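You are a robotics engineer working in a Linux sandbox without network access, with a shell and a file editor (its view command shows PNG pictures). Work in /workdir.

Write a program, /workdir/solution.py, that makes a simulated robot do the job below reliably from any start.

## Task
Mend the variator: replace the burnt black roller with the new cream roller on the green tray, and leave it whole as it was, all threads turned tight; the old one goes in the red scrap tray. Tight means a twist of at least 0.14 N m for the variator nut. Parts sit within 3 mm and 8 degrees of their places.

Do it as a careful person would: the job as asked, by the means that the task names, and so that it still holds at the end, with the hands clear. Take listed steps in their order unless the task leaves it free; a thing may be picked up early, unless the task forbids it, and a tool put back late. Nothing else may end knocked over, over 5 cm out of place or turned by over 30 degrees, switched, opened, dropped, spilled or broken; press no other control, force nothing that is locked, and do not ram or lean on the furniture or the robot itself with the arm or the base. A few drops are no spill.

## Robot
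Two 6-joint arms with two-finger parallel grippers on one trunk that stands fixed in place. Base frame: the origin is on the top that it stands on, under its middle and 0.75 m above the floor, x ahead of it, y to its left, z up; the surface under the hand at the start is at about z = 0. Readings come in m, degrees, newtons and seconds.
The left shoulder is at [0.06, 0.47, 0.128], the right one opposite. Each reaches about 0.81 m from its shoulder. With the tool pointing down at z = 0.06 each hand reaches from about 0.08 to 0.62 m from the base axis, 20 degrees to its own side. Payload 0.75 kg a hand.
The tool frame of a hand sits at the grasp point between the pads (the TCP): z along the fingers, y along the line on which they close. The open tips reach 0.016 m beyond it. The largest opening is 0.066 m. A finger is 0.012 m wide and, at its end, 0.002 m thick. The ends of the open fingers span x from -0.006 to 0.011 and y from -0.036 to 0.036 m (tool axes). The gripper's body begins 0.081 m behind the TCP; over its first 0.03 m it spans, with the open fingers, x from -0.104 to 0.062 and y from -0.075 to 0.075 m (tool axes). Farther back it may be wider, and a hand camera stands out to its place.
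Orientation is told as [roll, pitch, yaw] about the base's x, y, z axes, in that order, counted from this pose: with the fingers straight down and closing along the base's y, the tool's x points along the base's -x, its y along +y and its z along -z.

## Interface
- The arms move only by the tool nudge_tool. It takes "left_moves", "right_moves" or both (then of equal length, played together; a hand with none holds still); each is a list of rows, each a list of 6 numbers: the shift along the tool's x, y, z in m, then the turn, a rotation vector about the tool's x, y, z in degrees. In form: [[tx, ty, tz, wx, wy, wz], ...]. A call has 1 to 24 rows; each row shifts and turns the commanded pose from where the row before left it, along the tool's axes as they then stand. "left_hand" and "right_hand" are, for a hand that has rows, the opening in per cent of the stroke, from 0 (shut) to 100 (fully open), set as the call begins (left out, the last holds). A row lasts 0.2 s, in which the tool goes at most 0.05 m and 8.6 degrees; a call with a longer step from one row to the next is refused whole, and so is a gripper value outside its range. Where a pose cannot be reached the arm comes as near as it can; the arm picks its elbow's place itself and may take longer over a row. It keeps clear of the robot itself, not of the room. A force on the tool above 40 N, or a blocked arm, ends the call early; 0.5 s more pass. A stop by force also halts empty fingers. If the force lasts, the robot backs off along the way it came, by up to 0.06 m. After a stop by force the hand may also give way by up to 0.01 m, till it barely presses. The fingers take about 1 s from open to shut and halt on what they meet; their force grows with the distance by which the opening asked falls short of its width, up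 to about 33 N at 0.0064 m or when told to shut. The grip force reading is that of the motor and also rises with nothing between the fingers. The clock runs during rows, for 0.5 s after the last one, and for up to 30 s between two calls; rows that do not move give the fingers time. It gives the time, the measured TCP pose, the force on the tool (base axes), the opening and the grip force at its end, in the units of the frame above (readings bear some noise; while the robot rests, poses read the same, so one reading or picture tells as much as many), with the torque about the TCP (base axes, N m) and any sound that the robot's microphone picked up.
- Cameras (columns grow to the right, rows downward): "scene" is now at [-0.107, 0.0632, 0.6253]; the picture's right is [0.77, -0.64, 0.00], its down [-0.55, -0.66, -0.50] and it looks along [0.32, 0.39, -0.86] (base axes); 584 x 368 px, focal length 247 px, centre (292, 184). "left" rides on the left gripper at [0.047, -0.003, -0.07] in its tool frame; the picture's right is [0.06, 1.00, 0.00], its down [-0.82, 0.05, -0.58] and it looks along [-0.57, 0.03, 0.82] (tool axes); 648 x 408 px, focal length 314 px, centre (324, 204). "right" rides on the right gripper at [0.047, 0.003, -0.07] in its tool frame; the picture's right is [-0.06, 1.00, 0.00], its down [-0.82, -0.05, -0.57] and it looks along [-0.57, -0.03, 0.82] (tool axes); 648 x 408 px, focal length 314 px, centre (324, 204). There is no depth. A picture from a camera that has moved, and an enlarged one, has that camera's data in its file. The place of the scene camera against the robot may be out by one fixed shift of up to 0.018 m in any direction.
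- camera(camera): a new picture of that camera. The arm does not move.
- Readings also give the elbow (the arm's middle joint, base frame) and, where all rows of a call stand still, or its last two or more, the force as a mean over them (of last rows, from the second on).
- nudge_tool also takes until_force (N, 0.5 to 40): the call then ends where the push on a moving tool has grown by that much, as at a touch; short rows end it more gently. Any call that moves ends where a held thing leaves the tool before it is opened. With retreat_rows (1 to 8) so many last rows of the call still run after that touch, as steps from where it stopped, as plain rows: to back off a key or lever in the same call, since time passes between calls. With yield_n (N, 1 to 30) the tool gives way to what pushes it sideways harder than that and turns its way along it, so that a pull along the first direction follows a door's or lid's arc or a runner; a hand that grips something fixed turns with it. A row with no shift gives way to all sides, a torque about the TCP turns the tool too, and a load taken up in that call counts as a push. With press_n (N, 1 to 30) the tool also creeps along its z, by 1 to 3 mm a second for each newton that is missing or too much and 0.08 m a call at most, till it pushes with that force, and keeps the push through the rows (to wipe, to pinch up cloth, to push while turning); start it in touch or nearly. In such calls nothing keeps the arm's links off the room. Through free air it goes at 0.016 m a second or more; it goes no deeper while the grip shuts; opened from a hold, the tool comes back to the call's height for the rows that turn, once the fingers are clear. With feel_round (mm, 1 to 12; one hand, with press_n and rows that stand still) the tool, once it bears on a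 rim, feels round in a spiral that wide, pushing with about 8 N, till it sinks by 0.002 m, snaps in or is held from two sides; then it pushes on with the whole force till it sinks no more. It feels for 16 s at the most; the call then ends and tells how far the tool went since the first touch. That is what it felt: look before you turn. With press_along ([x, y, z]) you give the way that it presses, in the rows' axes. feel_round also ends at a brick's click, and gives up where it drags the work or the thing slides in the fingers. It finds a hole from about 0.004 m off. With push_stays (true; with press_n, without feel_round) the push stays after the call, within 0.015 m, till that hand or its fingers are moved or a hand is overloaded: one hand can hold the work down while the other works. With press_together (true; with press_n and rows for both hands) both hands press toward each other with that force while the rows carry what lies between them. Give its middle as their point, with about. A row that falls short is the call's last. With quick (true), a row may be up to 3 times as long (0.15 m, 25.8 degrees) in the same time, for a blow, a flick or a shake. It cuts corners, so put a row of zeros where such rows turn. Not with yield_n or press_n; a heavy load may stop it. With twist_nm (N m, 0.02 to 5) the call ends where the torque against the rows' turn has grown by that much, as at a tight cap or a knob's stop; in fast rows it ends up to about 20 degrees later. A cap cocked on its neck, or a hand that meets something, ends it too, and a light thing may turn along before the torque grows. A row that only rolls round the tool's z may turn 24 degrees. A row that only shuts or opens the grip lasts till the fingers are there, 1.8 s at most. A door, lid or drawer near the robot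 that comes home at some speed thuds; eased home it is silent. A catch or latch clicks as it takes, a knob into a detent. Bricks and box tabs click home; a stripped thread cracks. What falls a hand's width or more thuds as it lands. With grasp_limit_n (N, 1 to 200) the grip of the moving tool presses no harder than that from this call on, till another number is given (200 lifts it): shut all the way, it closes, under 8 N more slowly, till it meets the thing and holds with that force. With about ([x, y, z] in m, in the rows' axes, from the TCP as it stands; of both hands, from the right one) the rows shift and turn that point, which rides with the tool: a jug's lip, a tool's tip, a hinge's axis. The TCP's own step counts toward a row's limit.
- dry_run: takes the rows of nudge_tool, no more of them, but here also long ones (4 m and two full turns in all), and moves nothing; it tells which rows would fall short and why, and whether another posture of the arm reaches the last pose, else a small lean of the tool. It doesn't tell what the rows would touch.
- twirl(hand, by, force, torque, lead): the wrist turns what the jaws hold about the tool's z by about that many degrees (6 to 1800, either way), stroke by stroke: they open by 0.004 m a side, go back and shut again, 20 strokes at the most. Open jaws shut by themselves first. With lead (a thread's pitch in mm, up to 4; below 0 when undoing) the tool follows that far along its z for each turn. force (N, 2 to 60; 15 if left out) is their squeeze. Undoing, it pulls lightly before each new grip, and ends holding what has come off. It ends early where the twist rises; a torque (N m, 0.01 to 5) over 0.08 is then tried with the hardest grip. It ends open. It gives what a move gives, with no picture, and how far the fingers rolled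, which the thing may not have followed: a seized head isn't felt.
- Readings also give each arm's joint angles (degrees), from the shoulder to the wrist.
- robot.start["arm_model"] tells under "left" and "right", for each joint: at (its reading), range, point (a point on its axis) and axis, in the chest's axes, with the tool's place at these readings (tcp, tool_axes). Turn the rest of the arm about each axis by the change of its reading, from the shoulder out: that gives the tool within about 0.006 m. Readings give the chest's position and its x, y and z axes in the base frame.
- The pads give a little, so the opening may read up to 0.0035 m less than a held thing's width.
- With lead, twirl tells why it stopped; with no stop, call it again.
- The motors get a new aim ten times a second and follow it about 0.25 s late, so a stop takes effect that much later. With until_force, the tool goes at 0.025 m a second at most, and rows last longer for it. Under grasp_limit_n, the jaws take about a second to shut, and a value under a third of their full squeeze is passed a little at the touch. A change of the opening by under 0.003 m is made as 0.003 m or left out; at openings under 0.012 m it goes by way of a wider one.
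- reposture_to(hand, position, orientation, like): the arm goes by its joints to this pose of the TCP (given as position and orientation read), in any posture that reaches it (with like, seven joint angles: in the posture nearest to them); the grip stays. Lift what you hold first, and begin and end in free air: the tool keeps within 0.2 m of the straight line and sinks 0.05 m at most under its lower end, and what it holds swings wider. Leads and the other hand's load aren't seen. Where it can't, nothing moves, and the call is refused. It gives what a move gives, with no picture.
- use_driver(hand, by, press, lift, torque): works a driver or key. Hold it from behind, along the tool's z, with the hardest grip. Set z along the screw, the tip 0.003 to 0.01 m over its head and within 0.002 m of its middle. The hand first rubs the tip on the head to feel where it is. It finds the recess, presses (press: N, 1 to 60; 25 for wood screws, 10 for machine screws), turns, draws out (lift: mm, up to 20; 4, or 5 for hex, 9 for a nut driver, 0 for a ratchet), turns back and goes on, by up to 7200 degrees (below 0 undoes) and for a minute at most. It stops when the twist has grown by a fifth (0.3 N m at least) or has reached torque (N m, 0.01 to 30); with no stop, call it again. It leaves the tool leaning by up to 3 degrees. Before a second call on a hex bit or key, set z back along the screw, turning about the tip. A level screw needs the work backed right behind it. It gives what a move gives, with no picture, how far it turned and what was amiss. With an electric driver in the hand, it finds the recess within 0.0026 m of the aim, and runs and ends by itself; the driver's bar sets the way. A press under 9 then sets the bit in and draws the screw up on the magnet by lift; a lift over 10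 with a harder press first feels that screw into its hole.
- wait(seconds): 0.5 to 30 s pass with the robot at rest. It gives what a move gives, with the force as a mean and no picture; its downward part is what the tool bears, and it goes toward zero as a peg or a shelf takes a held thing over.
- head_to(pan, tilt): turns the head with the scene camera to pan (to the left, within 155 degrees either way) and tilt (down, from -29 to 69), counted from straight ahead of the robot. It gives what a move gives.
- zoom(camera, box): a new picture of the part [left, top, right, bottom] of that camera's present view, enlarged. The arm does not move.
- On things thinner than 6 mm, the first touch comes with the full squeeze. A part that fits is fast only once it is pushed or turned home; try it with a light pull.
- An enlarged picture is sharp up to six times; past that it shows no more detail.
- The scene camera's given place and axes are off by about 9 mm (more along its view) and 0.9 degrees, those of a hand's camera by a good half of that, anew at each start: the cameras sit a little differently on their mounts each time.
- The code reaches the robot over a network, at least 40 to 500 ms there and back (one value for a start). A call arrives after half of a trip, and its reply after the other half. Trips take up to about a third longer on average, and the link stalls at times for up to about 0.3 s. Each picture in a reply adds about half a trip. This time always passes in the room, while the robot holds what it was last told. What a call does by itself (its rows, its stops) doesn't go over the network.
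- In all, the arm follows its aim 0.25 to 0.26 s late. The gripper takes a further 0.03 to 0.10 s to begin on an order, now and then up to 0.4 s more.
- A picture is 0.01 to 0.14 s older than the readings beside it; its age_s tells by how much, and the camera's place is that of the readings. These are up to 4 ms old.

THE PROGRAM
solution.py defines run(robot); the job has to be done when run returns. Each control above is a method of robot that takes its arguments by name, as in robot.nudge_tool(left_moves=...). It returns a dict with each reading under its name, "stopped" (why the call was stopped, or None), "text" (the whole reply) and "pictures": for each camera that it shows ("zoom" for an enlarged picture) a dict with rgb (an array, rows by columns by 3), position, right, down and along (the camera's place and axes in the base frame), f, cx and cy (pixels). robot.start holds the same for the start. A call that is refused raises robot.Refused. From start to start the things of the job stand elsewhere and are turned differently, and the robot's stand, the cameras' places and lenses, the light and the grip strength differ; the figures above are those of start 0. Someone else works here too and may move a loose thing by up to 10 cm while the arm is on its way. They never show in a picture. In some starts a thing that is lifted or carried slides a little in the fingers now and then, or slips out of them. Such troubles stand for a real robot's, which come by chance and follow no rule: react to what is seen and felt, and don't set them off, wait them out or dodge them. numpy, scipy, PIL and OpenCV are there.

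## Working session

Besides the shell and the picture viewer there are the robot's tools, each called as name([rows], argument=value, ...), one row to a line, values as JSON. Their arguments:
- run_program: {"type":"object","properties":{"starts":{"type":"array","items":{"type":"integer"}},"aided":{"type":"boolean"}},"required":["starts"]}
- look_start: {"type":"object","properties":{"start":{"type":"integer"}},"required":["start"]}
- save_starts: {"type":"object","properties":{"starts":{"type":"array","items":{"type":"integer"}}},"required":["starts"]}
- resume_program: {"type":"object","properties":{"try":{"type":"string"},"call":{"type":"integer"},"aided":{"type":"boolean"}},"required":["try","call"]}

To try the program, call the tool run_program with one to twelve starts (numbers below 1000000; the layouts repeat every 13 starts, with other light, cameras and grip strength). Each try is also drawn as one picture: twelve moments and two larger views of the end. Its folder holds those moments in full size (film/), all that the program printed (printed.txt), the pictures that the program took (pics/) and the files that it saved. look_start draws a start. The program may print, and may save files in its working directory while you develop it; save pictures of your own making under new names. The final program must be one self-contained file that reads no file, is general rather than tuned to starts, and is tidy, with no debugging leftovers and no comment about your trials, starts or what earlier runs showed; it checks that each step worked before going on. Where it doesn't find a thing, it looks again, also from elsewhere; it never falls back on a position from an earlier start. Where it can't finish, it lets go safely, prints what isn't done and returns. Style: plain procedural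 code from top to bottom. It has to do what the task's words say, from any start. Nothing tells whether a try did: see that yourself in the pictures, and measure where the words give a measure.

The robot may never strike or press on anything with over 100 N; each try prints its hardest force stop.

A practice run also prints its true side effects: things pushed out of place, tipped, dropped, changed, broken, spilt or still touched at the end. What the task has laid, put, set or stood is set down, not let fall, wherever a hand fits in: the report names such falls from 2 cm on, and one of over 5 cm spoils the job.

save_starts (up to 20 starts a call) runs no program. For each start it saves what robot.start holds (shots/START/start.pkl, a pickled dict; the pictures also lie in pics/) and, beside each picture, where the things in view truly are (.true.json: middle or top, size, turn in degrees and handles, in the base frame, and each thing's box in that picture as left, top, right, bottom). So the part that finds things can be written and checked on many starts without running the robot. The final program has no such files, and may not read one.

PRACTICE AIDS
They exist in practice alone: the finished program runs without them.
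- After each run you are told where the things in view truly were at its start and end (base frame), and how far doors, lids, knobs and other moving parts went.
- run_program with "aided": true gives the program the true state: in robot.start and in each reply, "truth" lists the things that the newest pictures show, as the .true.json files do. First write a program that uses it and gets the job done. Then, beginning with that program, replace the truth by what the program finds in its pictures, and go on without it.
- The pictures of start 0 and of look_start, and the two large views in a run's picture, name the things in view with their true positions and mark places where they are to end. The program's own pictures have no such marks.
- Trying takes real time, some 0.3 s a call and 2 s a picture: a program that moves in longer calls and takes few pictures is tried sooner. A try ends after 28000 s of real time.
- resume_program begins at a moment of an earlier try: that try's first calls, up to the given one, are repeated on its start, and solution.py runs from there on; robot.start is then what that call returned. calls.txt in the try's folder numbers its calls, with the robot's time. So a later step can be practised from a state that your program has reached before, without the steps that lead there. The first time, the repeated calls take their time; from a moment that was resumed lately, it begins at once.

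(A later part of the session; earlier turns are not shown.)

```bash
cd /workdir && cat dev/f_job.py
```

```text
# ---------------------------------------------------------------- looking

def on_axis(z):
    return apply(S['variator'], z * UP)


def on_variator(p, margin=0.0):
    return np.linalg.norm(p[:2] - on_axis(0)[:2]) < 0.06 + margin


def skin_colours(pic, M, shape):
    return sample(pic['rgb'], pixels(pic, apply(inverse(camera_of(pic)) @ M, shape['skin']))).astype(float)


def has_colour(name, pic, M):
    """Tells the brass collar from other rings, and the two rollers from each other and from grey metal."""
    if name == 'collar':
        red, green, blue = skin_colours(pic, M, shape_of(name)).T
        return np.median((green - blue) / (red + 20)) > 0.2
    if kind(name) == 'roller':
        shades = skin_colours(pic, M, shape_of(name)).sum(1) / S['cream']
        return np.mean(shades > 0.65) > 0.4 if name == 'new roller' else np.mean(shades < 0.65) > 0.6
    return True


def sight(name, guess, reach, **spread):
    """A part's pose in the base frame from a new picture, how well it matches (0 to 1), and the picture."""
    pic = picture_of(name, guess, reach)
    M, quality = fit(pic, name, guess, reach, **spread)
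    M = camera_of(pic) @ M
    return upright(name, M), quality - 0.04 * max(lean_of(M) - max(3, shape_of(name).get('lean', 0)), 0), pic


def is_match(name, quality):
    return quality > (0.4 if name == 'plate' or 'tilt' in shape_of(name) else 0.5)


def see(name, guess, reach, **spread):
    M, quality, _ = sight(name, guess, reach, **spread)
    if not is_match(name, quality):
        lose(name, guess)
        raise Trouble(f'the {name} is not where it was')
    return M


def see_variator(reach=0.004, rise=0.002, lean=1.0, swing=6, least=0.55):
    """Measures anew where the variator stands and how the hand leans; returns the picture."""
    name = 'open' if 'plate' in S['off'] else 'closed'
    for spread in ((reach, rise, swing, lean), (max(reach, 0.015), max(rise, 0.004), 30, max(lean, 2.0))):
        pic = picture_of(name, S['variator'], spread[0])
        M, quality = fit(pic, name, S['variator'], *spread)
        if quality > least:
            level_by(pic, M)
            seen = camera_of(pic) @ M
            S['variator'] = standing(*apply(seen, 0.06 * UP)[:2], 0, yaw_of(seen))
            return pic
    raise Trouble('the variator is not where it was')


def over_variator(yaw, opening, height=0.125):
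    travel(on_axis(CLEAR), yaw, opening)
    move(on_axis(height))
    return see_variator(0.008)


def scene_picture():
    pic = dict(S['robot'].camera(camera='scene')['pictures']['scene'])
    keep(pic)  #D
    return pic


def survey():
    """Finds the variator and the trays roughly with the scene camera, turning the head if need be."""
    pan, tilt = S['head']
    for turn_head in (None, (pan - 15, tilt), (pan + 15, tilt - 8), (pan, tilt)):
        if turn_head:
            note(S['robot'].head_to(pan=turn_head[0], tilt=turn_head[1]))
        pic = scene_picture()
        camera = given_camera(pic)
        found = {colour: find_tray(pic, camera, colour, BENCH_MIDDLE, BENCH_REACH) for colour in ('green', 'red')}
        found['variator'] = find_stand(pic, camera, yaw_of(S['variator']))
        if all(M is not None for M in found.values()):
            S.update({name: pose(t=S['scene offset']) @ M for name, M in found.items()})
            return
    raise Trouble('the variator or a tray is not in sight')


def calibrate():
    """Measures the hand camera's place on the gripper, with the fingers at two openings."""
    for _ in range(3):
        pics = [photo()]
        move(yaw=S['yaw'] + 24, opening=0.04, rest=2)
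        pics.append(photo())
        mount, quality = fit_mount(pics)
        move(opening=STROKE, rest=3)
        say('MOUNT', mm(mount[:3, 3] - NOMINAL_MOUNT[:3, 3]), quality)  #D
        if quality > 0.6:
            S['mount'], S['calibrated'] = mount, True
            return
    raise Trouble('the fingers are not made out in the picture')


def get_bearings():
    """Finds the variator with both cameras, and the trays. A held part is put down on the way."""
    travel(*S['home'])
    survey()
    if S['held']:
        park()
    rough = on_axis(0)
    yaw = bearing(rough) - 90
    travel(rough - 0.056 * turn_z(yaw)[:, 0] + 0.19 * UP, yaw, STROKE)
    if not S['calibrated']:
        calibrate()
    see_variator(0.05, 0.008, 3.0, 30, 0.4)
    travel(on_axis(CLEAR))
    see_variator(0.012, 0.004, 2.0, 10)
    S['scene offset'] = S['scene offset'] + on_axis(0) - rough
    for colour in ('green', 'red'):
        S[colour] = pose(t=on_axis(0) - rough) @ S[colour]


def see_tray(colour):
    """Measures where a tray is, from right above it."""
    for _ in range(3):
        p = S[colour][:3, 3]
        travel(p + CLEAR * UP, roomy_yaw(p), None if S['held'] else 0.045)
        pic = photo()
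        tray = find_tray(pic, camera_of(pic), colour, p, 0.04)
        if tray is None:
            break
        S[colour] = tray
        if np.linalg.norm(tray[:3, 3] - p) < 0.025:
            return tray
    raise Trouble(f'the {colour} tray is not where it was')


def is_vacant(name, spots):
    """Whether places are clear of the things that a lost part could be mistaken for."""
    others = S['mistaken'] + [M[:2, 3] for other, M in S['loose'].items() if other != 'plate']
    if kind(name) == 'roller':
        others += [pocket(k)[:2, 3] for k in range(6) if k != S['pocket']]
    return (np.linalg.norm(spots[:, None, :2] - np.reshape(others, (-1, 2)), axis=2) > 0.013).all(1)


def resting_places(name, centre):
    """Rows of x, y, z and yaw at which a part may lie near a place: on the bench, the variator or its shaft."""
    shape, axis, step = shape_of(name), on_axis(0)[:2], 0.003 if name == 'plate' else 0.002
    count = np.clip(round(math.radians(shape['period']) * shape['radius'] / 0.003), 1, 30)
    yaws = np.arange(count) * shape['period'] / count
    spots = grid(centre[0] + span(0.13, step), centre[1] + span(0.13, step), [0])
    spots[np.linalg.norm(spots[:, :2] - axis, axis=1) < 0.058, 2] = 0.033 if 'plate' in S['off'] else 0.052
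    spots = spots[is_vacant(name, spots) & (np.linalg.norm(spots[:, :2] - axis, axis=1) > 0.009 + shape['radius'])]
    if name in SEAT and 'tilt' not in shape:
        spots = np.r_[spots, grid(*axis[:, None] + span(0.002, 0.001), np.arange(SEAT[name], SHAFT_TOP, 0.002))]
    elif name == 'plate':
        perches = grid(span(0.06, step), span(0.06, step), np.arange(0.055, 0.105, 0.007) - shape['middle'])
        spots = np.r_[spots, perches[np.linalg.norm(perches[:, :2], axis=1) < 0.06] + (*axis, 0)]
    return np.c_[np.repeat(spots, count, 0), np.tile(yaws, len(spots))]


def likeliest_places(name, pic):
    """The few poses at which a part's outline best matches a picture."""
    shape, view, rows = shape_of(name), inverse(camera_of(pic)), resting_places(name, here())
    rows = rows[in_view(pic, pixels(pic, apply(view, rows[:, :3] + shape['middle'] * UP)))]
    outline = shape['outline'](np.array([0.0, 0.001, 0.2]))
    score = support(pic, view @ changes(rows), outline[::len(outline) // 50], 1.7 if name == 'plate' else 1.0, 0.6)
    for _ in range(3):
        best = rows[score.argmax()]
        say('  CANDIDATE', S['lies'][name], mm(best[:3]), '%.0f' % best[3], '%.2f' % score.max())  #D
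        yield standing(*best)
        score[np.linalg.norm(rows[:, :2] - best[:2], axis=1) < 0.012] = 0


def judge(name, guess, reach):
    """By how much a match for a lost part is better than it needs to be, and its pose."""
    M, quality, pic = sight(name, guess, reach, rise=0.008, lean=3.0, swing=15)
    likely = has_colour(name, pic, M) and is_vacant(name, M[None, :2, 3])[0]
    return quality * likely - shape_of(name).get('sure', 0.55), M


def rank(margin, M, way):
    """The empty pocket looks much like a roller, so a match there counts for little."""
    in_pocket = way == 'roller' and np.linalg.norm(M[:2, 3] - pocket(S['pocket'])[:2, 3]) < 0.012
    return min(margin, 0) if in_pocket else margin


def search_below(name):
    """Looks under and around the hand for a part, whichever way it lies, then checks the best matches from above."""
    pic, found = photo(), []
    for way in SHAPES:
        if way.startswith(kind(name)):
            S['lies'][name] = way
            found += [(*judge(name, guess, 0.005), way) for guess in likeliest_places(name, pic)]
    for margin, M, way in sorted(found, key=lambda match: -rank(*match))[:3]:
        say('MATCH', name, way, mm(M[:3, 3]), 'yaw %.0f margin %.2f' % (yaw_of(M), margin))  #D
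        if margin > -0.05:
            S['lies'][name] = way
            travel((*M[:2, 3], CLEAR + 0.01), grip_yaw(name, M))
            margin, M = judge(name, M, 0.01)
            say('FOUND', name, way, mm(M[:3, 3]), 'yaw %.0f margin %.2f' % (yaw_of(M), margin)); parts()  #D
            if margin > 0:
                return M
    return None


def search(name):
    """Finds a lost part: from above the place where it was last known, then from all over the bench."""
    last = S['lost'][name][:2, 3]
    places = grid([0.05, 0.15, 0.25, 0.35], [0.13, 0.25, 0.37, 0.49])
    places = places[np.linalg.norm(places - SHOULDER, axis=1) > 0.17]
    places = [last, last, *places[np.argsort(np.linalg.norm(places - last, axis=1))]]
    for k, place in enumerate(places):
        travel((*place, 0.18), bearing(place) + (-90, 90)[k % 2], STROKE)
        M = search_below(name)
        if M is not None:
            S['turned'][name] = S['turned'].get(name, 0) + yaw_of(M) - yaw_of(S['lost'].pop(name))
            S['loose'][name] = M
            return
    raise Trouble(f'the {name} is nowhere to be seen')


# ---------------------------------------------------------------- handling parts

def grip_place(name, foot, yaw, pitch=0):
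    """Where the TCP has to be to grip a part."""
    tips = foot + shape_of(name)['tips'] * UP
    if on_variator(foot):
        tips[2] = max(tips[2], WALL_TOP + 0.0025)
    return tips - attitude(yaw, pitch) @ (shape_of(name)['ahead'], 0, TIP)


def grip(name, p):
    """Comes down to p and shuts the fingers on a part."""
    if not descend(p) and here()[2] > p[2] + 0.0025:
        raise Trouble(f'the fingers met something above the {name}')
    if shut() < 0.005 and name in S['loose']:
        S['mistaken'].append(p[:2])
        lose(name, S['loose'][name])
    if abs(S['width'] - shape_of(name)['width']) > 0.003:
        raise Trouble(f'the fingers did not close on the {name}')


def hold(name, M):
    S['held'], S['in hand'] = name, inverse(pose(attitude(hand_yaw(), S['pitch']), here())) @ M
    S['off'].add(name)
    S['loose'].pop(name, None)
    S['mistaken'] = []


def take(name, M, yaw, look_again, pitch=0, spare=0.012):
    """Goes to a part at M, measures it once more from close by, and grips it."""
    above = grip_place(name, M[:3, 3], yaw, pitch) + 0.018 * UP
    move(above, yaw, pitch, step=0.015, opening=shape_of(name)['width'] + spare)
    M = look_again(M)
    grip(name, grip_place(name, M[:3, 3], yaw, pitch))
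    hold(name, M)
    parts()  #D


def held_pose():
    return hand() @ S['in hand']


def look_in_hand():
    """Measures how the held part sits between the fingers."""
    name = S['held']
    for reach, swing, lean in ((0.003, 4.5, 3.0), (0.008, 12, 8.0)):
        pic = picture_of(name, held_pose(), reach + 0.002)
        M, quality = fit(pic, name, upright(name, held_pose()), reach, reach + 0.001, swing, lean)
        say('IN HAND', name, mm(S['in hand'][:3, 3]), '->', mm((S['mount'] @ M)[:3, 3]), 'lean %.1f' % lean_of(S['mount'] @ M))  #D
        parts()  #D
        if is_match(name, quality):
            S['in hand'] = S['mount'] @ M
            return
    raise Trouble(f'the {name} is not made out between the fingers')


def holding_at(foot):
    """Where the TCP has to be for the held part's foot to be at a place."""
    return foot - attitude(S['yaw'], S['pitch']) @ S['in hand'][:3, 3]


def lift(height):
    """Draws the held part straight up until its foot is at that height."""
    if not go_up(height - held_pose()[2, 3]):
        raise Trouble(f"the {S['held']} is stuck")
    if S['pitch']:
        move(pitch=0)
    else:
        look_in_hand()


def insert(aim, height, mouth, seat, yaw):
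    """Fits the held part into a place until its foot is down at the seat's height.

    It is measured with its foot at height; aim() then gives the place, which it first meets at the mouth's height."""
    name, place = S['held'], aim(False)
    for _ in range(4):
        move(holding_at(place + height * UP), yaw, step=0.01)
        look_in_hand()
        if lean_of(S['in hand']) > 5:
            raise Trouble(f'the {name} is tilted in the fingers')
        place = aim(True)
        if descend(holding_at(place + (mouth + 0.002) * UP)) and not touch_down(0.006, 0.001):
            if descend(here() - (held_pose()[2, 3] - seat - 0.002) * UP, steer=False):
                touch_down(0.008)
        say('FOOT', name, mm(held_pose()[:3, 3] - place - seat * UP)); parts()  #D
        for _ in range(2):
            if seat + 0.002 < held_pose()[2, 3] < mouth + 0.004:
                feel_in()
                say('FELT', mm(held_pose()[:3, 3] - place - seat * UP)); parts()  #D
        if abs(held_pose()[2, 3] - seat) < 0.0025:
            return
        if not go_up(height + 0.008 - held_pose()[2, 3]):
            break
    raise Trouble(f'the {name} does not go down to its seat')


def set_down(spot):
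    """Stands the held part on a level place and backs off."""
    name = S['held']
    carry(spot, roomy_yaw(spot))
    move(holding_at(spot + 0.025 * UP))
    if descend(holding_at(spot + 0.003 * UP)) and not touch_down(0.02):
        raise Trouble(f'nothing was felt under the {name}')
    if held_pose()[2, 3] > spot[2] + 0.012:
        S['taken'].append(spot[:2])
        raise Trouble(f'something is in the way of the {name}')
    M = S['loose'][name] = standing(*held_pose()[:2, 3], spot[2], yaw_of(held_pose()))
    release()
    move(S['goal'] + 0.04 * UP, step=0.015)
    S['loose'][name] = see(name, M, 0.01, rise=0.004)
    parts()  #D


def free_spot(name, near):
    """A bare place on the bench."""
    size = 0.056 if name == 'plate' else 0.02
    spots = grid(np.arange(0.02 + size, BACK - 0.11, 0.01), np.arange(0.12 + size, 0.53 - size, 0.01))
    things = [(SHOULDER, 0.195 - size), (S['variator'][:2, 3], 0.08 if name == 'plate' else 0.105)]
    things += [(S[tray][:2, 3], 0.075) for tray in ('green', 'red')] + [(p, 0.06) for p in S['taken']]
    things += [(M[:2, 3], 0.08 if other == 'plate' else 0.045) for other, M in S['loose'].items()]
    room = np.min([np.linalg.norm(spots - centre, axis=1) - radius - size for centre, radius in things], 0)
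    cost = np.linalg.norm(spots - near, axis=1) + 20 * np.maximum(-room, 0)
    return np.array([*spots[cost.argmin()], 0.0])


def park():
    """Puts the held part down beside the variator."""
    if 'tilt' in shape_of(S['held']):
        tip_over()
    else:
        set_down(free_spot(S['held'], on_axis(0)[:2]))


def roomiest_yaw(p):
    """The yaw at p that turns the gripper's bulky side away from all tall things."""
    yaws = bearing(p) + np.array([-135, -90, -45, 0, 45, 90, 135])
    corners = np.array([p + grid([0.06, 0.14], [-0.075, 0.075], [0]) @ turn_z(yaw).T for yaw in yaws])[..., :2]
    things = [(SHOULDER, 0.08), (on_axis(0)[:2], 0.06), (np.zeros(2), 0.03)]
    room = [np.linalg.norm(corners - centre, axis=2) - radius for centre, radius in things] + [BACK - corners[..., 0]]
    return yaws[np.min(room, (0, 2)).argmax()]


def yaw_on_variator(p):
    """The yaw at which the fingers keep farthest from the shaft and from the rollers in the pockets."""
    yaws = bearing(p) + span(90, 10)
    fingers = np.array([p + grid([-0.004, 0.004], [-0.016, 0.016], [0]) @ turn_z(yaw).T for yaw in yaws])[..., :2]
    things = [(on_axis(0)[:2], 0.022)]
    if 'plate' in S['off']:
        things += [(pocket(k)[:2, 3], 0.01) for k in range(6) if k != S['pocket']]
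    room = [np.linalg.norm(fingers - centre, axis=2) - radius for centre, radius in things]
    return yaws[np.min(room, (0, 2)).argmax()]


def grip_yaw(name, M):
    """The hand's yaw for gripping a loose part; beside the variator, the camera is on the outer side."""
    shape, p, inward = shape_of(name), M[:3, 3], on_axis(0)[:2] - M[:2, 3]
    yaw = roomy_yaw(p)
    if 0.015 < np.linalg.norm(inward) < 0.1:
        yaw = wrist_yaw(p, math.degrees(math.atan2(inward[1], inward[0])), 180, yaw)
    if shape['period'] > 60:
        return np.clip(wrist_yaw(p, yaw_of(M), shape['period'], yaw), bearing(p) - 165, bearing(p) + 165)
    if 'tilt' in shape:
        return yaw_on_variator(p) if on_variator(p) else roomiest_yaw(p)
    return wrist_yaw(p, yaw_of(M) + 90, 60, yaw) if name == 'nut' else yaw


def pick_up(name, pitch=0):
    M, shape = S['loose'][name], shape_of(name)
    over = on_variator(M[:3, 3])
    height = 0.125 if over else 0.075 + max(shape['tips'] - 0.0125, 0)
    travel((*M[:2, 3], height), grip_yaw(name, M), shape['width'] + 0.012)
    M = see(name, M, 0.01, rise=0.006)
    pitch, spare = (0, 0.006) if over else (pitch, 0.012)
    reach = 0.003 + pitch / 6000
    take(name, M, grip_yaw(name, M), lambda M: see(name, M, reach, rise=0.003, swing=5), pitch, spare)
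    lift(SHAFT_TOP + 0.008 if on_variator(M[:3, 3], -0.04) else M[2, 3] + 0.025)


def tip_over():
    """Puts a part that had fallen over down with the hand leaning, so that it comes to lie another way."""
    name, shape = S['held'], shape_of(S['held'])
    spot = free_spot(name, FRONT)
    carry(spot, 0)
    move(pitch=max(-shape['tilt'], TIPPING))
    if descend(spot + 0.04 * UP) and not touch_down(0.035):
        raise Trouble(f'nothing was felt under the {name}')
    parts()  #D
    lose(name, held_pose())
    release()
    go_up(0.04)
    move(pitch=0)
    search(name)


def fetch(name):
    """Picks up a loose part. One that has fallen over is set right first."""
    for _ in range(6):
        if 'tilt' not in shape_of(name):
            return pick_up(name)
        pick_up(name, max(shape_of(name)['tilt'] + TIPPING, 0))
        tip_over()
    raise Trouble(f'the {name} does not stay the right way up')


# ---------------------------------------------------------------- the nut

def see_nut(pic, foot, spread):
    """The height and yaw of the nut on the shaft; its foot is within spread of a height."""
    V, outline = inverse(camera_of(pic)) @ S['variator'], nut_top()
    rows = grid(span(0.0008, 0.0004), span(0.0008, 0.0004), foot + span(spread, 0.0005), span(30, 3))
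    M, quality = refine([(pic, outline)], best_pose(pic, V, outline[::2], rows, 2.0),
                        [0.002, 0.002, 0.003, 0.1, 0.1, 3], (4, 3, 2, 2), 0.013 * UP)
    # The line of sight to the nut's top meets the shaft's axis at the true height.
    (farther, top), aside = np.linalg.lstsq(np.c_[apply(M, 0.013 * UP), -V[:3, 2]], V[:3, 3], rcond=None)[:2]
    say('NUT', mm((inverse(V) @ M)[:3, 3]), mm(top - 0.013), 'size %.3f' % (farther * np.median(S['nut sizes'])), 'aside', mm(aside ** 0.5), 'yaw %.1f' % yaw_of(camera_of(pic) @ M), 'q %.2f' % quality); parts('nut', 'pulley')  #D
    if quality < 0.5 or aside > 0.0015 ** 2 or abs(farther - 1) > 0.04:
        raise Trouble('the nut is not seen on the shaft')
    S['nut sizes'].append(farther * np.median(S['nut sizes']))
    return top - 0.013, yaw_of(camera_of(pic) @ M)


def grip_nut(foot, end, spread):
    """Grips the nut on the shaft with the wrist near one end of its travel; returns the nut's height."""
    start = bearing(on_axis(0)) + end
    if abs(S['yaw'] - start) > 35:
        roll(S['yaw'] + 60 * round((start - S['yaw']) / 60))
    foot, yaw = see_nut(see_variator(), foot, spread)
    yaw = wrist_yaw(on_axis(0), yaw + 90, 60, start)
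    p = grip_place('nut', on_axis(foot), yaw)
    move((*S['goal'][:2], min(S['goal'][2], p[2] + 0.01)), yaw)
    grip('nut', p)
    return foot


def turn_nut(by, spin=22.0, **options):
    """Turns the gripped nut, counterclockwise if positive, and follows it down; returns how far it went."""
    yaw, lower = S['yaw'], S['goal'] + PITCH * min(by, 0) / 360 * UP
    if spin > 8:
        if by < 0:
            move(lower)
        roll(yaw + by, spin, **options)
    else:
        move(lower, yaw + by, spin=spin, **options)
    return S['yaw'] - yaw


def stroke_room(sign):
    return sign * 168 - (S['yaw'] - bearing(here()))


def let_go_of_nut():
    S['held'] = None
    move(opening=0.036, rest=2)
    move(S['goal'] + 0.022 * UP)


def unscrew_nut():
    """Ends with the nut in the hand, above the shaft."""
    over_variator(bearing(on_axis(0)) - 135, 0.036)
    foot, spread = 0.079, 0.008
    for stroke in range(16):
        foot, spread = grip_nut(foot, -135, spread), 0.002
        turned = turn_nut(48, 4.0) if foot < SEAT['nut'] + 0.001 else 0
        turned += turn_nut(stroke_room(1))
        foot = min(foot + PITCH * turned / 360, NUT_FREE + 0.0012)
        say('TURNED', turned, mm(foot))  #D
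        if foot > NUT_FREE or stroke > 8:
            start = here()[2]
            hold('nut', standing(*on_axis(foot), S['yaw'] + 90))
            if go_up(0.012, 10) and here()[2] > start + 0.006:
                lift(SHAFT_TOP + 0.012)
                return
            S['off'].remove('nut')
        let_go_of_nut()
    raise Trouble('the nut does not come off')


def shaft(measure):
    if measure:
        see_variator()
    return on_axis(0)


def start_nut():
    """Sets the held nut on the shaft and gives it the first turn."""
    carry(on_axis(0), bearing(on_axis(0)) + 160)
    insert(shaft, SHAFT_TOP + 0.014, SHAFT_TOP, NUT_FREE, S['yaw'])
    S['held'] = None
    S['off'].remove('nut')
    turn_nut(stroke_room(-1), 8.0, twist_nm=0.15)
    let_go_of_nut()


def twist():
    return S['reply']['left_wrist_torque'][2]


def tighten_nut():
    foot, spread = 0.079, 0.008
    for _ in range(16):
        foot, spread = grip_nut(foot, 135, spread), 0.002
        if foot > SEAT['nut'] + 0.002:
            foot += PITCH / 360 * turn_nut(stroke_room(-1), twist_nm=0.12)
        else:
            turn_nut(stroke_room(-1), 6.0, twist_nm=0.08)
            while stroke_room(-1) < -6 and twist() < TIGHT:
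                turn_nut(-6, 3.0)
        tight = twist() >= TIGHT
        let_go_of_nut()
        if tight:
            if abs(see_nut(see_variator(), foot, 0.003)[0] - SEAT['nut']) > 0.002:
                raise Trouble('the nut binds before it is down')
            return
    raise Trouble('the nut does not get tight')


def put_on_nut():
    if 'nut' in S['off']:
        fetch('nut')
        start_nut()
    else:
        over_variator(bearing(on_axis(0)) + 135, 0.036)
    tighten_nut()


# ---------------------------------------------------------------- collar and plate

def seat_of(name):
    return S['variator'] @ pose(t=SEAT[name] * UP)


def see_seat(name):
    see_variator()
    return seat_of(name)


def take_off(name):
    if name in S['off']:
        return
    if name == 'nut':
        unscrew_nut()
    else:
        over_variator(bearing(on_axis(0)), SHAPES[name]['width'] + 0.012)
        take(name, seat_of(name), S['yaw'], lambda _: see_seat(name))
        lift(SHAFT_TOP + 0.008)
    park()


def put_on(name):
    """The plate hides the variator while it is carried, so that is measured before."""
    if name not in S['off']:
        return
    if name == 'plate':
        over_variator(bearing(on_axis(0)), 0.04)
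    fetch(name)
    yaw = bearing(on_axis(0))
    if name == 'plate':
        former = yaw_of(S['variator']) + 60 * round(S['turned'].get(name, 0) / 60)
        yaw = wrist_yaw(on_axis(0), former - yaw_of(pose(POINT_DOWN) @ S['in hand']))
    carry(on_axis(0), yaw)
    insert(lambda measure: shaft(measure and name == 'collar'), SHAFT_TOP + 0.012, SHOULDER_TOP, SEAT[name], yaw)
    release()
    S['loose'][name] = standing(*on_axis(SEAT[name]), yaw_of(held_pose()))
    go_up(0.125 - here()[2])
    S['loose'][name] = see(name, S['loose'][name], 0.004, rise=0.004, swing=15)
    miss = inverse(seat_of(name)) @ S['loose'][name]
    say('SEATED', name, mm(miss[:3, 3]), yaw_of(miss))  #D
    if np.linalg.norm(miss[:3, 3]) > 0.004 or name == 'plate' and abs(wrap(yaw_of(miss), 60)) > 5:
        fetch(name)
        raise Trouble(f'the {name} did not sit right')
    S['off'].remove(name)
    del S['loose'][name]
    parts()  #D


# ---------------------------------------------------------------- the rollers

def pocket(k):
    return S['variator'] @ pose(turn_z(60 * k)) @ pose(t=(POCKET_RING, 0, POCKET_FLOOR))


def pocket_yaw():
    """The hand's yaw at the pocket: the camera on the outer side, unless the wrist cannot turn so far."""
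    M = pocket(S['pocket'])
    yaw = wrist_yaw(M[:3, 3], yaw_of(M) + 180)
    return yaw if abs(yaw - bearing(M[:3, 3])) < 168 else wrist_yaw(M[:3, 3], yaw_of(M))


def see_pocket(measure=True):
    if measure:
        see_variator()
    return pocket(S['pocket'])


def roller_shades():
    over_variator(bearing(on_axis(0)), STROKE, CLEAR)
    pic = photo()
    shades = np.array([np.median(skin_colours(pic, pocket(k), SHAPES['roller']).sum(1)) for k in range(6)])
    say('SHADES', shades.astype(int))  #D
    return shades


def take_old_roller():
    shades = roller_shades()
    if shades.min() > 0.7 * np.sort(shades)[1]:
        raise Trouble('no roller looks burnt')
    S['pocket'], S['cream'] = int(shades.argmin()), np.median(shades)
    travel((*pocket(S['pocket'])[:2, 3], CLEAR), pocket_yaw(), 0.027)
    take('old roller', see_pocket(), pocket_yaw(), lambda _: see_pocket())
    lift(0.06)


def in_red_tray(M, margin=0.0):
    return np.abs(apply(inverse(S['red']), M[:3, 3])[:2]).max() < 0.034 + margin


def scrap_old_roller():
    """Also serves as the check that the roller lies in the tray."""
    see_tray('red')
    if 'old roller' not in S['off']:
        take_old_roller()
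    else:
        if in_red_tray(S['loose']['old roller'], 0.01):
            S['loose']['old roller'] = see('old roller', S['loose']['old roller'], 0.012, rise=0.004)
            if in_red_tray(S['loose']['old roller']):
                return
        pick_up('old roller')
    p = S['red'][:3, 3]
    carry(p, roomy_yaw(p))
    pic = photo()
    _, colours, seen = from_above(pic, camera_of(pic), p, 0.034, 0.002)
    if is_tray(colours, 'red')[seen].mean() < 0.78:
        p = see_tray('red')[:3, 3]
    set_down(p)


def fit_new_roller():
    if 'new roller' not in S['loose']:
        tray = see_tray('green')
        S['loose']['new roller'] = see('new roller', tray, 0.02, rise=0.004, swing=90)
    fetch('new roller')
    carry(pocket(S['pocket'])[:3, 3], pocket_yaw())
    see_variator(0.008)
    insert(lambda measure: see_pocket(measure)[:3, 3] * (1, 1, 0), 0.056, WALL_TOP, POCKET_FLOOR, pocket_yaw())
    release(0.008)
    S['loose']['new roller'] = pocket(S['pocket'])
    go_up(0.03)
    M = S['loose']['new roller'] = see('new roller', see_pocket(), 0.004, rise=0.004, swing=6)
    say('SEATED roller', mm(M[:3, 3] - pocket(S['pocket'])[:3, 3]))  #D
    if np.linalg.norm(M[:3, 3] - pocket(S['pocket'])[:3, 3]) > 0.006:
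        raise Trouble('the new roller does not lie in its pocket')
    del S['loose']['new roller']
    parts()  #D
```

```bash
cd /workdir && cat dev/c_arm.py dev/d_shapes.py
```

```text
# ---------------------------------------------------------------- the arm

def note(reply):
    S['reply'] = reply
    R = Rotation.from_euler('xyz', reply['left_orientation'], degrees=True).as_matrix() @ POINT_DOWN
    S['read'], S['width'] = pose(R, reply['left_position']), reply['left_gripper_width']
    return reply


def lean_error(p):
    """The rotation from the read to the true hand; it swings round with the shoulder."""
    return turn_z(bearing(p)) @ S['error'] @ turn_z(-bearing(p))


def corrected(read):
    return pose(lean_error(read[:3, 3]) @ read[:3, :3], read[:3, 3] + S['rise'] * UP)


def hand():
    return corrected(S['read'])


def here():
    return hand()[:3, 3]


def hand_yaw():
    return yaw_of(hand() @ pose(POINT_DOWN))


def attitude(yaw, pitch):
    """The hand's rotation. A pitch below zero leans it toward its camera."""
    return turn_z(yaw) @ turn_y(pitch) @ POINT_DOWN


def command(p, yaw, pitch):
    """The pose to command for the hand to be at a true place and attitude."""
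    return pose(lean_error(p).T @ attitude(yaw, pitch), p - S['rise'] * UP)


def play(poses, **options):
    """Sends the hand through commanded poses; False if the robot stopped on the way."""
    for first in range(0, len(poses), 24):
        rows, path = [], [S['aim']] + poses[first:first + 24]
        for a, b in zip(path, path[1:]):
            step = inverse(a) @ b
            rows.append([*step[:3, 3].tolist(), *Rotation.from_matrix(step[:3, :3]).as_rotvec(True).tolist()])
        S['aim'] = path[-1]
        reply = note(S['robot'].nudge_tool(left_moves=rows, **options))
        if reply['stopped'] or 'out of reach' in reply['text']:
            log(S['reply'])  #D
            return False
    return True


def command_afresh():
    """Gives the command as an absolute pose, since a stop shifts it by an unknown amount."""
    S['aim'] = command(S['goal'], S['yaw'], S['pitch'])
    angles = Rotation.from_matrix(S['aim'][:3, :3] @ POINT_DOWN).as_euler('xyz', degrees=True)
    note(S['robot'].reposture_to(hand='left', position=S['aim'][:3, 3].tolist(), orientation=angles.tolist(),
                                 like=S['reply']['left_joint angles']))
    say('  AFRESH')  #D


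def move(p=None, yaw=None, pitch=None, step=0.03, spin=8.0, rest=0, opening=None, heights=None, **options):
    """Moves the command along a straight line, or over it at the heights that a function gives; False if stopped.

    The yaw counts on past a full turn."""
    old, height = np.r_[S['goal'], S['yaw'], S['pitch']], here()[2]
    new = np.r_[old[:3] if p is None else p, old[3] if yaw is None else yaw, old[4] if pitch is None else pitch]
    if opening is not None:
        options['left_hand'] = float(np.clip(100 * opening / STROKE, 0, 100))
    way = np.linspace(old, new, 100)
    if heights:
        way[1:-1, 2] = [heights(point[:3]) for point in way[1:-1]]
    pieces = np.diff(way, axis=0)
    rows = np.maximum(np.linalg.norm(pieces[:, :3], axis=1) / step, np.linalg.norm(pieces[:, 3:], axis=1) / spin)
    rows = np.r_[0, np.cumsum(rows)]
    marks = np.linspace(0, rows[-1], max(1, math.ceil(rows[-1] - 1e-6)) + 1)
    way = np.stack([np.interp(marks, rows, column) for column in way.T], 1)
    poses = [command(point[:3], *point[3:]) for point in way]
    behind = Rotation.from_matrix(S['aim'][:3, :3].T @ poses[0][:3, :3]).magnitude() > 0.002
    done = play(poses[0 if behind or spin > 8 else 1:] + poses[-1:] * rest, **options)
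    if done:
        S['goal'], S['yaw'], S['pitch'] = new[:3], new[3], new[4]
    else:
        halfway = (old[3] + new[3]) / 2
        S['goal'], S['yaw'] = here(), halfway + wrap(hand_yaw() - halfway)
        S['pitch'] = np.clip(math.degrees(math.asin(hand()[2, 0])), *sorted((old[4], new[4])))
        command_afresh()
    if abs(new[2] - old[2]) > 1e-6:
        S['sinking'] = done and not heights and here()[2] < height - 0.0005
    log(S['reply'])  #D
    check_hold()
    return done


def lose(name, last_pose):
    S['lost'][name] = last_pose
    S['loose'].pop(name, None)


def check_hold():
    name = S['held']
    if name and S['width'] < shape_of(name)['width'] - 0.006:
        S['held'] = None
        lose(name, held_pose())
        raise Trouble(f'the {name} slipped out of the fingers')


def roll(yaw, spin=22.0, **options):
    return move(yaw=yaw, spin=spin, **options)


def wrist_yaw(p, yaw, period=360.0, near=None):
    """Of the yaws that are alike, the one that the wrist can take at p and that is nearest to another."""
    near = S['yaw'] + bearing(p) - bearing(here()) if near is None else near
    choices = bearing(p) + wrap(yaw - bearing(p), period) + period * np.arange(-6, 7)
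    choices = choices[np.abs(choices - bearing(p)) <= max(160, period / 2)]
    return choices[np.abs(choices - near).argmin()]


def roomy_yaw(p):
    """The yaw at p that keeps the gripper's bulky side off the arm's foot and the clutter at the back."""
    return bearing(p) + (0 if p[0] < BACK - 0.11 else np.clip(wrap(180 - bearing(p)), -160, 160))


def travel(p, yaw=None, opening=None):
    """Goes to p at a height that clears the variator."""
    p, start = np.array(p, float), S['goal']
    yaw = S['yaw'] + bearing(p) - bearing(start) if yaw is None else yaw
    swing = yaw - S['yaw'] - bearing(p) + bearing(start)
    height, done = max(p[2], CLEAR), True
    if np.linalg.norm(p[:2] - start[:2]) > 0.012 or abs(swing) > 20:
        if start[2] < CLEAR - 0.003:
            done = move((*start[:2], CLEAR))
        if abs(swing) > 80:
            done = done and roll(S['yaw'] + swing - math.copysign(30, swing))
        if height > p[2]:
            done = done and move((*p[:2], height), yaw, opening=opening)
    if not (done and move(p, yaw, opening=opening)):
        raise Trouble('the arm was stopped on its way')


def headroom(p):
    """The TCP height at which the held part clears the shaft, the pulley or what lies on the bench at p."""
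    gap = np.linalg.norm(p[:2] - S['variator'][:2, 3]) - (0.056 if S['held'] == 'plate' else 0.01)
    height = np.interp(gap, [0.02, 0.026, 0.08, 0.095], [0.128, 0.09, 0.09, 0.06])
    return height + max(shape_of(S['held'])['tips'] - 0.0125, 0)


def carry(p, yaw):
    """Takes the held part to above p, no higher than need be, so that it cannot fall far."""
    sag = np.clip(S['goal'][2] - here()[2], 0.007, 0.02)
    if not move((*p[:2], headroom(p) + sag), yaw, step=0.02, heights=lambda point: headroom(point) + sag):
        raise Trouble('the arm was stopped on its way')


def upward_force():
    return S['reply']['left_wrist_force'][2]


def descend(p, steer=True, stride=0.02, touch=TOUCH):
    """Comes down to the height of p in ever shorter steps; False if the hand meets something before.

    The joints have play, so the hand is steered toward p only while it keeps sinking."""
    for _ in range(60):
        miss = p - here()
        if miss[2] > -0.0006:
            return True
        down = min(stride, max(-0.5 * miss[2], min(-miss[2], 0.002)))
        aside = np.clip(0.65 * miss[:2], -0.4 * down, 0.4 * down) * (steer and S['sinking'])
        top = S['goal'][2] if S['sinking'] else min(S['goal'][2], here()[2] + 0.001)
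        goal = (*(S['goal'][:2] + aside), top - down)
        guard = dict(until_force=12) if down > 0.004 else {}
        if not move(goal, step=0.005, **guard) or upward_force() > touch:
            return False
        if S['goal'][2] < here()[2] - 0.025:
            break
    S['goal'] = here()
    command_afresh()
    raise Trouble('the hand does not get down there')


def touch_down(depth, stride=0.0015):
    """Goes on straight down by depth at the most; whether the hand met something."""
    return not descend(here() - depth * UP, False, stride, np.clip(upward_force() + 3, 3, TOUCH))


def go_up(by, force=18):
    return move((*S['goal'][:2], here()[2] + by + 0.006), step=0.005, until_force=force)


def feel_in():
    """Circles under a light push until the held part drops past the edge that it rests on."""
    note(S['robot'].nudge_tool(left_moves=[[0.0] * 6] * 2, press_n=4, feel_round=2.5))
    log(S['reply'])  #D
    S['goal'] = here()
    command_afresh()
    check_hold()


def shut():
    move(opening=0, rest=4)
    return S['width']


def release(by=0.012):
    S['held'] = None
    move(opening=S['width'] + by, rest=3)


# ---------------------------------------------------------------- the hand camera

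NOMINAL_MOUNT = pose(turn([-0.49031, -0.46187, 1.45964]), (0.04732, -0.00287, -0.06993))


def given_camera(pic):
    axes = np.stack([pic['right'], pic['down'], pic['along']], 1)
    return pose(Rotation.from_matrix(axes).as_matrix(), pic['position'])


def finger_corners(width, side):
    return (FINGER + (0, width / 2, 0)) * (1, side, 1)


def finger_outline(width):
    parts = []
    for side in (-1, 1):
        near, far, back, inner = finger_corners(width, side)
        parts += [segment(near, back, 24, 0.03), segment(near, far, 8, 0.2, 0.9), segment(far, inner, 30, 0.03)]
    return np.concatenate(parts)


def cover_fingers(pic):
    covered = np.zeros(pic['rgb'].shape[:2], np.uint8)
    for side in (-1, 1):
        near, far, back, inner = pixels(pic, apply(inverse(S['mount']), finger_corners(pic['width'], side)))
        shape = [near, far, far + 3 * (inner - far), near + 4 * (back - near)]
        cv2.fillPoly(covered, [np.round(shape).astype(np.int32)], 255)
    pic['covered'] = cv2.dilate(covered, np.ones((5, 5), np.uint8))


def photo(centre=None, radius=None):
    """A picture of the hand camera; with a centre and radius in the base frame, enlarged to show that."""
    if centre is None:
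        pic = dict(S['robot'].camera(camera='left')['pictures']['left'])
    else:
        w, h = S['lens']['size']
        P = apply(inverse(hand() @ S['mount']), centre)
        size = np.array([w, h]) * np.clip(2 * radius * S['lens']['f'] / max(P[2], 0.02) / h, 0.25, 1)
        corner = np.clip(pixels(S['lens'], P) - size / 2, 0, (w, h) - size)
        box = [int(round(v)) for v in (*corner, *(corner + size))]
        pic = dict(S['robot'].zoom(camera='left', box=box)['pictures']['zoom'])
    pic['read'], pic['width'] = given_camera(pic) @ inverse(NOMINAL_MOUNT), S['width']
    cover_fingers(pic)
    keep(pic)  #D
    return pic


def camera_of(pic):
    return corrected(pic['read']) @ S['mount']


def fit_mount(pics):
    """Finds where the camera sits on the gripper from the fingers' outlines."""
    views = [({k: v for k, v in pic.items() if k != 'covered'}, finger_outline(pic['width'])) for pic in pics]
    poses = inverse(NOMINAL_MOUNT) @ changes(grid(*[span(0.011, 0.001)] * 3, [0]))
    score = sum(support(pic, poses, outline[::3], 2.0) for pic, outline in views)
    fits = []
    for _ in range(4):
        start = poses[score.argmax()]
        score[np.linalg.norm(poses[:, :3, 3] - start[:3, 3], axis=1) < 0.003] = 0
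        fits.append(refine(views, start, [0.003] * 3 + [0.7] * 3, (5, 4, 3, 2, 2)))
    M, quality = max(fits, key=lambda found: found[1])
    return inverse(M), quality


def level_by(pic, M):
    """Corrects the hand's lean and height by a thing seen at M whose frame stands upright on the bench."""
    seen = camera_of(pic) @ M
    swing = turn_z(bearing(pic['read'][:3, 3]))
    S['error'] = swing.T @ between(seen[:3, 2], UP) @ swing @ S['error']
    shift = -(camera_of(pic) @ M)[2, 3]
    S['rise'] += shift
    S['goal'] = S['goal'] + shift * UP

# ---------------------------------------------------------------- the parts' outlines
# Each is given in the part's own frame (origin at its foot, z up) for an eye at a place in that frame.

def flank(radius, low, high, eye, count=24):
    """The sides of an upright cylinder and the near half of its foot."""
    if math.hypot(eye[0], eye[1]) < 1.1 * radius:
        return np.zeros((0, 2, 3))
    facing = math.degrees(math.atan2(eye[1], eye[0]))
    half = math.degrees(math.acos(radius / math.hypot(eye[0], eye[1])))
    ends = [turn_z(facing + side * half)[:2, 0] * radius for side in (-1, 1)]
    return np.concatenate([ring(radius, low, count // 2, start=facing - half, end=facing + half)] +
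                          [segment((*end, low), (*end, high), count // 6, 0.1, 0.9) for end in ends])


def unhidden(outline, eye, solid):
    """The part of an outline from which the way to the eye is not blocked by a solid."""
    way = eye - outline[:, 0]
    way /= np.linalg.norm(way, axis=1, keepdims=True)
    return outline[~solid(outline[:, None, 0] + way[:, None] * np.arange(0.003, 0.08, 0.002)[:, None]).any(1)]


def nut_top():
    """The hexagon and the bore, at the size that they appear to have in this run's pictures."""
    size = np.median(S['nut sizes'])
    flat = segment((0.011 * size, -0.00635, 0.013), (0.011 * size, 0.00635, 0.013), 8, 0.1, 0.9)
    return np.concatenate([sixfold(flat), ring(0.0064 * size, 0.013, 24)])


def nut_outline(eye):
    return np.concatenate([nut_top(), flank(0.0135, 0.001, 0.002, eye)[:12]])


def collar_outline(eye):
    rings = [ring(0.012, 0.009, 40), ring(0.0097, 0.009, 28), ring(0.0088, 0.008, 28)]
    return np.concatenate(rings + [flank(0.0125, 0.0007, 0.0083, eye)])


def plate_holes():
    return sixfold(ring(0.00475, 0.002, 16, turn_z(30)[:2, 0] * 0.038))


def plate_rings(count):
    """The rim, and the top of the boss."""
    return np.concatenate([ring(0.054, 0.002, count), ring(0.0135, 0.014, 32), ring(0.0097, 0.014, 26)])


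def plate_outline(eye):
    return np.concatenate([plate_rings(66), plate_holes()])


def cylinder(radius, length, middle, eye, face=()):
    """A chamfered cylinder about the z of the pose middle; face gives the radii of rings on its ends."""
    x, y, z = apply(inverse(middle), eye)
    facing, half = math.degrees(math.atan2(y, x)), math.degrees(math.acos(min(1.0, radius / math.hypot(x, y))))
    sides = [turn_z(facing + side * half)[:2, 0] * radius for side in (-1, 1) if half > 45]
    parts = [segment((*side, -0.4 * length), (*side, 0.4 * length), 14) for side in sides]
    inner, outer = (radius - CHAMFER, length / 2), (radius, length / 2 - CHAMFER)
    r, h = outer if abs(z) > math.hypot(x, y) else inner
    near, far = (dict(start=facing + side - 75, end=facing + side + 75) for side in (0, 180))
    for end in (-1, 1):
        if end * z > 0.2 * math.hypot(x, y):
            parts += [ring(inner[0], end * inner[1], 16, **near), ring(r, end * h, 16, **far)]
            parts += [ring(inside, end * length / 2, 24) for inside in face]
        elif sides:
            parts.append(ring(r, end * h, 16, **near))
    return moved(middle, np.concatenate(parts))


def roller_outline(eye):
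    return cylinder(0.01, 0.015, pose(turn([-math.pi / 2, 0, 0]), 0.01 * UP), eye)


def leaning_roller(angle, **shape):
    """The shape of a roller whose axis leans from the vertical toward -x."""
    rise = 0.01 * math.sin(math.radians(angle)) + 0.0075 * math.cos(math.radians(angle))
    middle = pose(turn_y(-angle), rise * UP)
    skin = np.r_[ring(0.0082, 0.0075, 24), ring(0.01, 0, 24 if angle else 0, start=-40, end=40)][:, 0]
    return dict(shape, outline=lambda eye: cylinder(0.01, 0.015, middle, eye, (0.007, 0.0035)), radius=0.014,
                middle=rise, width=0.02, tips=rise - 0.0025, skin=apply(middle, skin))


def collar_on_edge_outline(eye):
    return cylinder(0.0125, 0.009, pose(turn_y(90), 0.0125 * UP), eye)


def upturned_nut_outline(eye):
    return np.concatenate([ring(0.0132, 0.013, 72), ring(0.0067, 0.013, 36)])


def in_nut(P):
    r, z = np.hypot(P[..., 0], P[..., 1]), P[..., 2]
    return (z > 0) & (z < 0.013) & (r < np.where(z < 0.0025, 0.0135, 0.0115))


def fallen_nut(angle, phase):
    """The shape of the nut when it rests on its flange and a flat or a corner, with its top toward x."""
    lying = pose(turn_y(angle) @ turn_z(phase), (-0.0063, 0, 0.0136))
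    corner = segment((0.011, 0.00635, 0.003), (0.011, 0.00635, 0.012), 6)
    flange = np.concatenate([ring(0.0133, 0.0, 40), ring(0.0134, 0.0015, 40), ring(0.0067, 0.0, 24)])

    def outline(eye):
        edges = np.concatenate([nut_top(), sixfold(corner), flange])
        return moved(lying, unhidden(edges, apply(inverse(lying), eye), in_nut))

    return dict(outline=outline, radius=0.016, middle=0.013, period=360, width=0.026, tips=0.009, ahead=PAD,
                pitch=10, tilt=50, lean=3.0, sure=0.48)


def leaning_plate(angle):
    """The shape of the plate when one side of it is propped up; it faces toward x."""
    tilt, rise = min(angle, 25), 0.054 * math.sin(math.radians(angle))
    tips = turn_y(angle) @ UP * (0.005 + 0.006 * math.sin(math.radians(tilt)))
    outline = moved(pose(turn_y(angle), (-tips[0], 0, rise)), plate_rings(90))
    return dict(outline=lambda eye: outline, radius=0.05, middle=rise + 0.009, period=360, width=0.028,
                tips=rise + tips[2], ahead=PAD, pitch=angle - tilt, tilt=tilt, lean=4.0, sure=0.5)


def in_shaft(P):
    r, z = np.hypot(P[..., 0], P[..., 1]), P[..., 2]
    return (r < 0.0065) & (z < SHAFT_TOP) | (r < 0.009) & (z < 0.072)


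def in_open_pulley(P):
    r, z = np.hypot(P[..., 0], P[..., 1]), P[..., 2]
    a = np.radians(wrap(np.degrees(np.arctan2(P[..., 1], P[..., 0])), 60))
    rollers = (np.hypot(r * np.cos(a) - POCKET_RING, z - 0.04) < 0.0105) & (np.abs(r * np.sin(a)) < 0.008)
    return rollers | in_shaft(P) | (r < 0.0125) & (z < 0.047)


def shaft_tip():
    return ring(0.005, SHAFT_TOP, 32)


def open_outline(eye):
    """The variator without its plate: rim, pockets, boss and shaft."""
    walls = [segment((0.0225, -0.008, 0.04), (0.0225, 0.008, 0.04), 6, 0.1, 0.9)]
    for y in (-0.0108, 0.0108):
        walls += [segment((0.024, y, 0.04), (0.0516, y, 0.04), 10, 0.1, 0.9)]
    parts = [sixfold(np.concatenate(walls)), ring(0.056, 0.041, 70), ring(0.0596, 0.041, 90), ring(0.0125, 0.0467, 24)]
    return np.concatenate([unhidden(np.concatenate(parts), eye, in_open_pulley), shaft_tip()])


def closed_outline(eye):
    """The variator with its plate on."""
    plate = np.concatenate([ring(0.054, 0.002, 120), plate_holes()])
    return unhidden(moved(pose(t=SEAT['plate'] * UP), plate), eye, in_shaft)


# radius and middle: the ball that holds the outline; period: the turn after which the part looks the same;
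# width, tips, ahead: how it is gripped (the fingertips' height over its foot, its axis along the tool's x);
# skin: points that show its colour; lean: how far it may lean; sure: the match from which a lost part is found;
# pitch, tilt: to set a fallen part right, the hand leans one way to grip it and the other way to put it down.
SHAPES = {
    'open': dict(outline=open_outline, radius=0.05, middle=0.045, period=60),
    'closed': dict(outline=closed_outline, radius=0.046, middle=0.052, period=60),
    'nut': dict(outline=nut_outline, radius=0.016, middle=0.008, period=60, width=0.022, tips=0.0056, ahead=0.0),
    'collar': dict(outline=collar_outline, radius=0.015, middle=0.005, period=0, width=0.025, tips=0.003, ahead=PAD,
                   skin=ring(0.0108, 0.009, 24)[:, 0]),
    'plate': dict(outline=plate_outline, radius=0.046, middle=0.002, period=60, width=0.028, tips=0.005, ahead=PAD,
                  lean=2.0, sure=0.46),
    'roller': dict(outline=roller_outline, radius=0.014, middle=0.01, period=180, width=0.015, tips=0.0125, ahead=PAD,
                   skin=grid(span(0.004, 0.002), span(0.004, 0.002), [0.0195])),
    'nut upside down': dict(outline=upturned_nut_outline, radius=0.016, middle=0.01, period=0, width=0.026,
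                            tips=0.005, ahead=0.0, pitch=30, tilt=50, sure=0.5),
    'nut on its side': fallen_nut(103, 0), 'nut on a corner': fallen_nut(94, 30),
    'collar on edge': dict(outline=collar_on_edge_outline, radius=0.015, middle=0.0125, period=180, width=0.025,
                           tips=0.009, ahead=PAD, tilt=50, skin=grid(span(0.003, 0.001), span(0.004, 0.002), [0.024])),
    'roller on end': leaning_roller(0, period=0, ahead=0.002, pitch=30, tilt=50),
    'roller steep': leaning_roller(30, period=360, ahead=PAD, tilt=50, lean=10.0, sure=0.48),
    'roller aslant': leaning_roller(45, period=360, ahead=PAD, tilt=45, lean=10.0, sure=0.48),
    'plate askew': leaning_plate(8), 'plate aslant': leaning_plate(16), 'plate steep': leaning_plate(25),
    'plate steeper': leaning_plate(34), 'plate steepest': leaning_plate(43),
}


def kind(name):
    return name.split()[-1]


def shape_of(name):
    """The shape of a part as it lies at present."""
    return SHAPES[S['lies'].get(name, kind(name))]


def fit(pic, name, guess, reach, rise=0.002, swing=30, lean=1.0):
    """A part's pose in the camera frame and the fit's quality. The guess (base frame) may be off by reach
    sideways, by rise in height, by swing degrees in yaw and by lean degrees."""
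    shape, M = shape_of(name), inverse(camera_of(pic)) @ guess
    swing, lean = min(swing, shape['period'] / 2), max(lean, shape.get('lean', 0))
    outline = shape['outline'](inverse(M)[:3, 3])
    scale = pic['f'] / np.linalg.norm(apply(M, shape['middle'] * UP))
    step = max(4 / scale, reach / 10)
    poses = M @ changes(grid(span(reach, step), span(reach, step), span(rise, 2 * step),
                             span(swing, math.degrees(1.5 * step / shape['radius']))))
    score = support(pic, poses, outline[::max(1, len(outline) // 60)], step * scale * 0.6)
    starts, fits = [M], []
    for _ in range(4):
        starts.append(poses[score.argmax()])
        score[np.linalg.norm(poses[:, :3, 3] - starts[-1][:3, 3], axis=1) < 2.5 * step] = 0
    freedom = [2 * step, 2 * step, max(rise, 0.001), lean, lean, 4 if shape['period'] else 0.01]
    for M in starts:
        fits.append(refine([(pic, shape['outline'](inverse(M)[:3, 3]))], M, freedom,
                           (max(7, 1.5 * step * scale), 6, 4, 3, 2, 2), shape['middle'] * UP))
    M, quality = max(fits, key=lambda found: found[1])
    fitted(pic, name, M, quality, guess)  #D
    return M, quality


def upright(name, M):
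    """A part's pose, set level about its middle."""
    middle = shape_of(name)['middle'] * UP
    return standing(*(apply(M, middle) - middle), yaw_of(M))


def picture_of(name, guess, reach):
    return photo(apply(guess, shape_of(name)['middle'] * UP), shape_of(name)['radius'] + reach)
```

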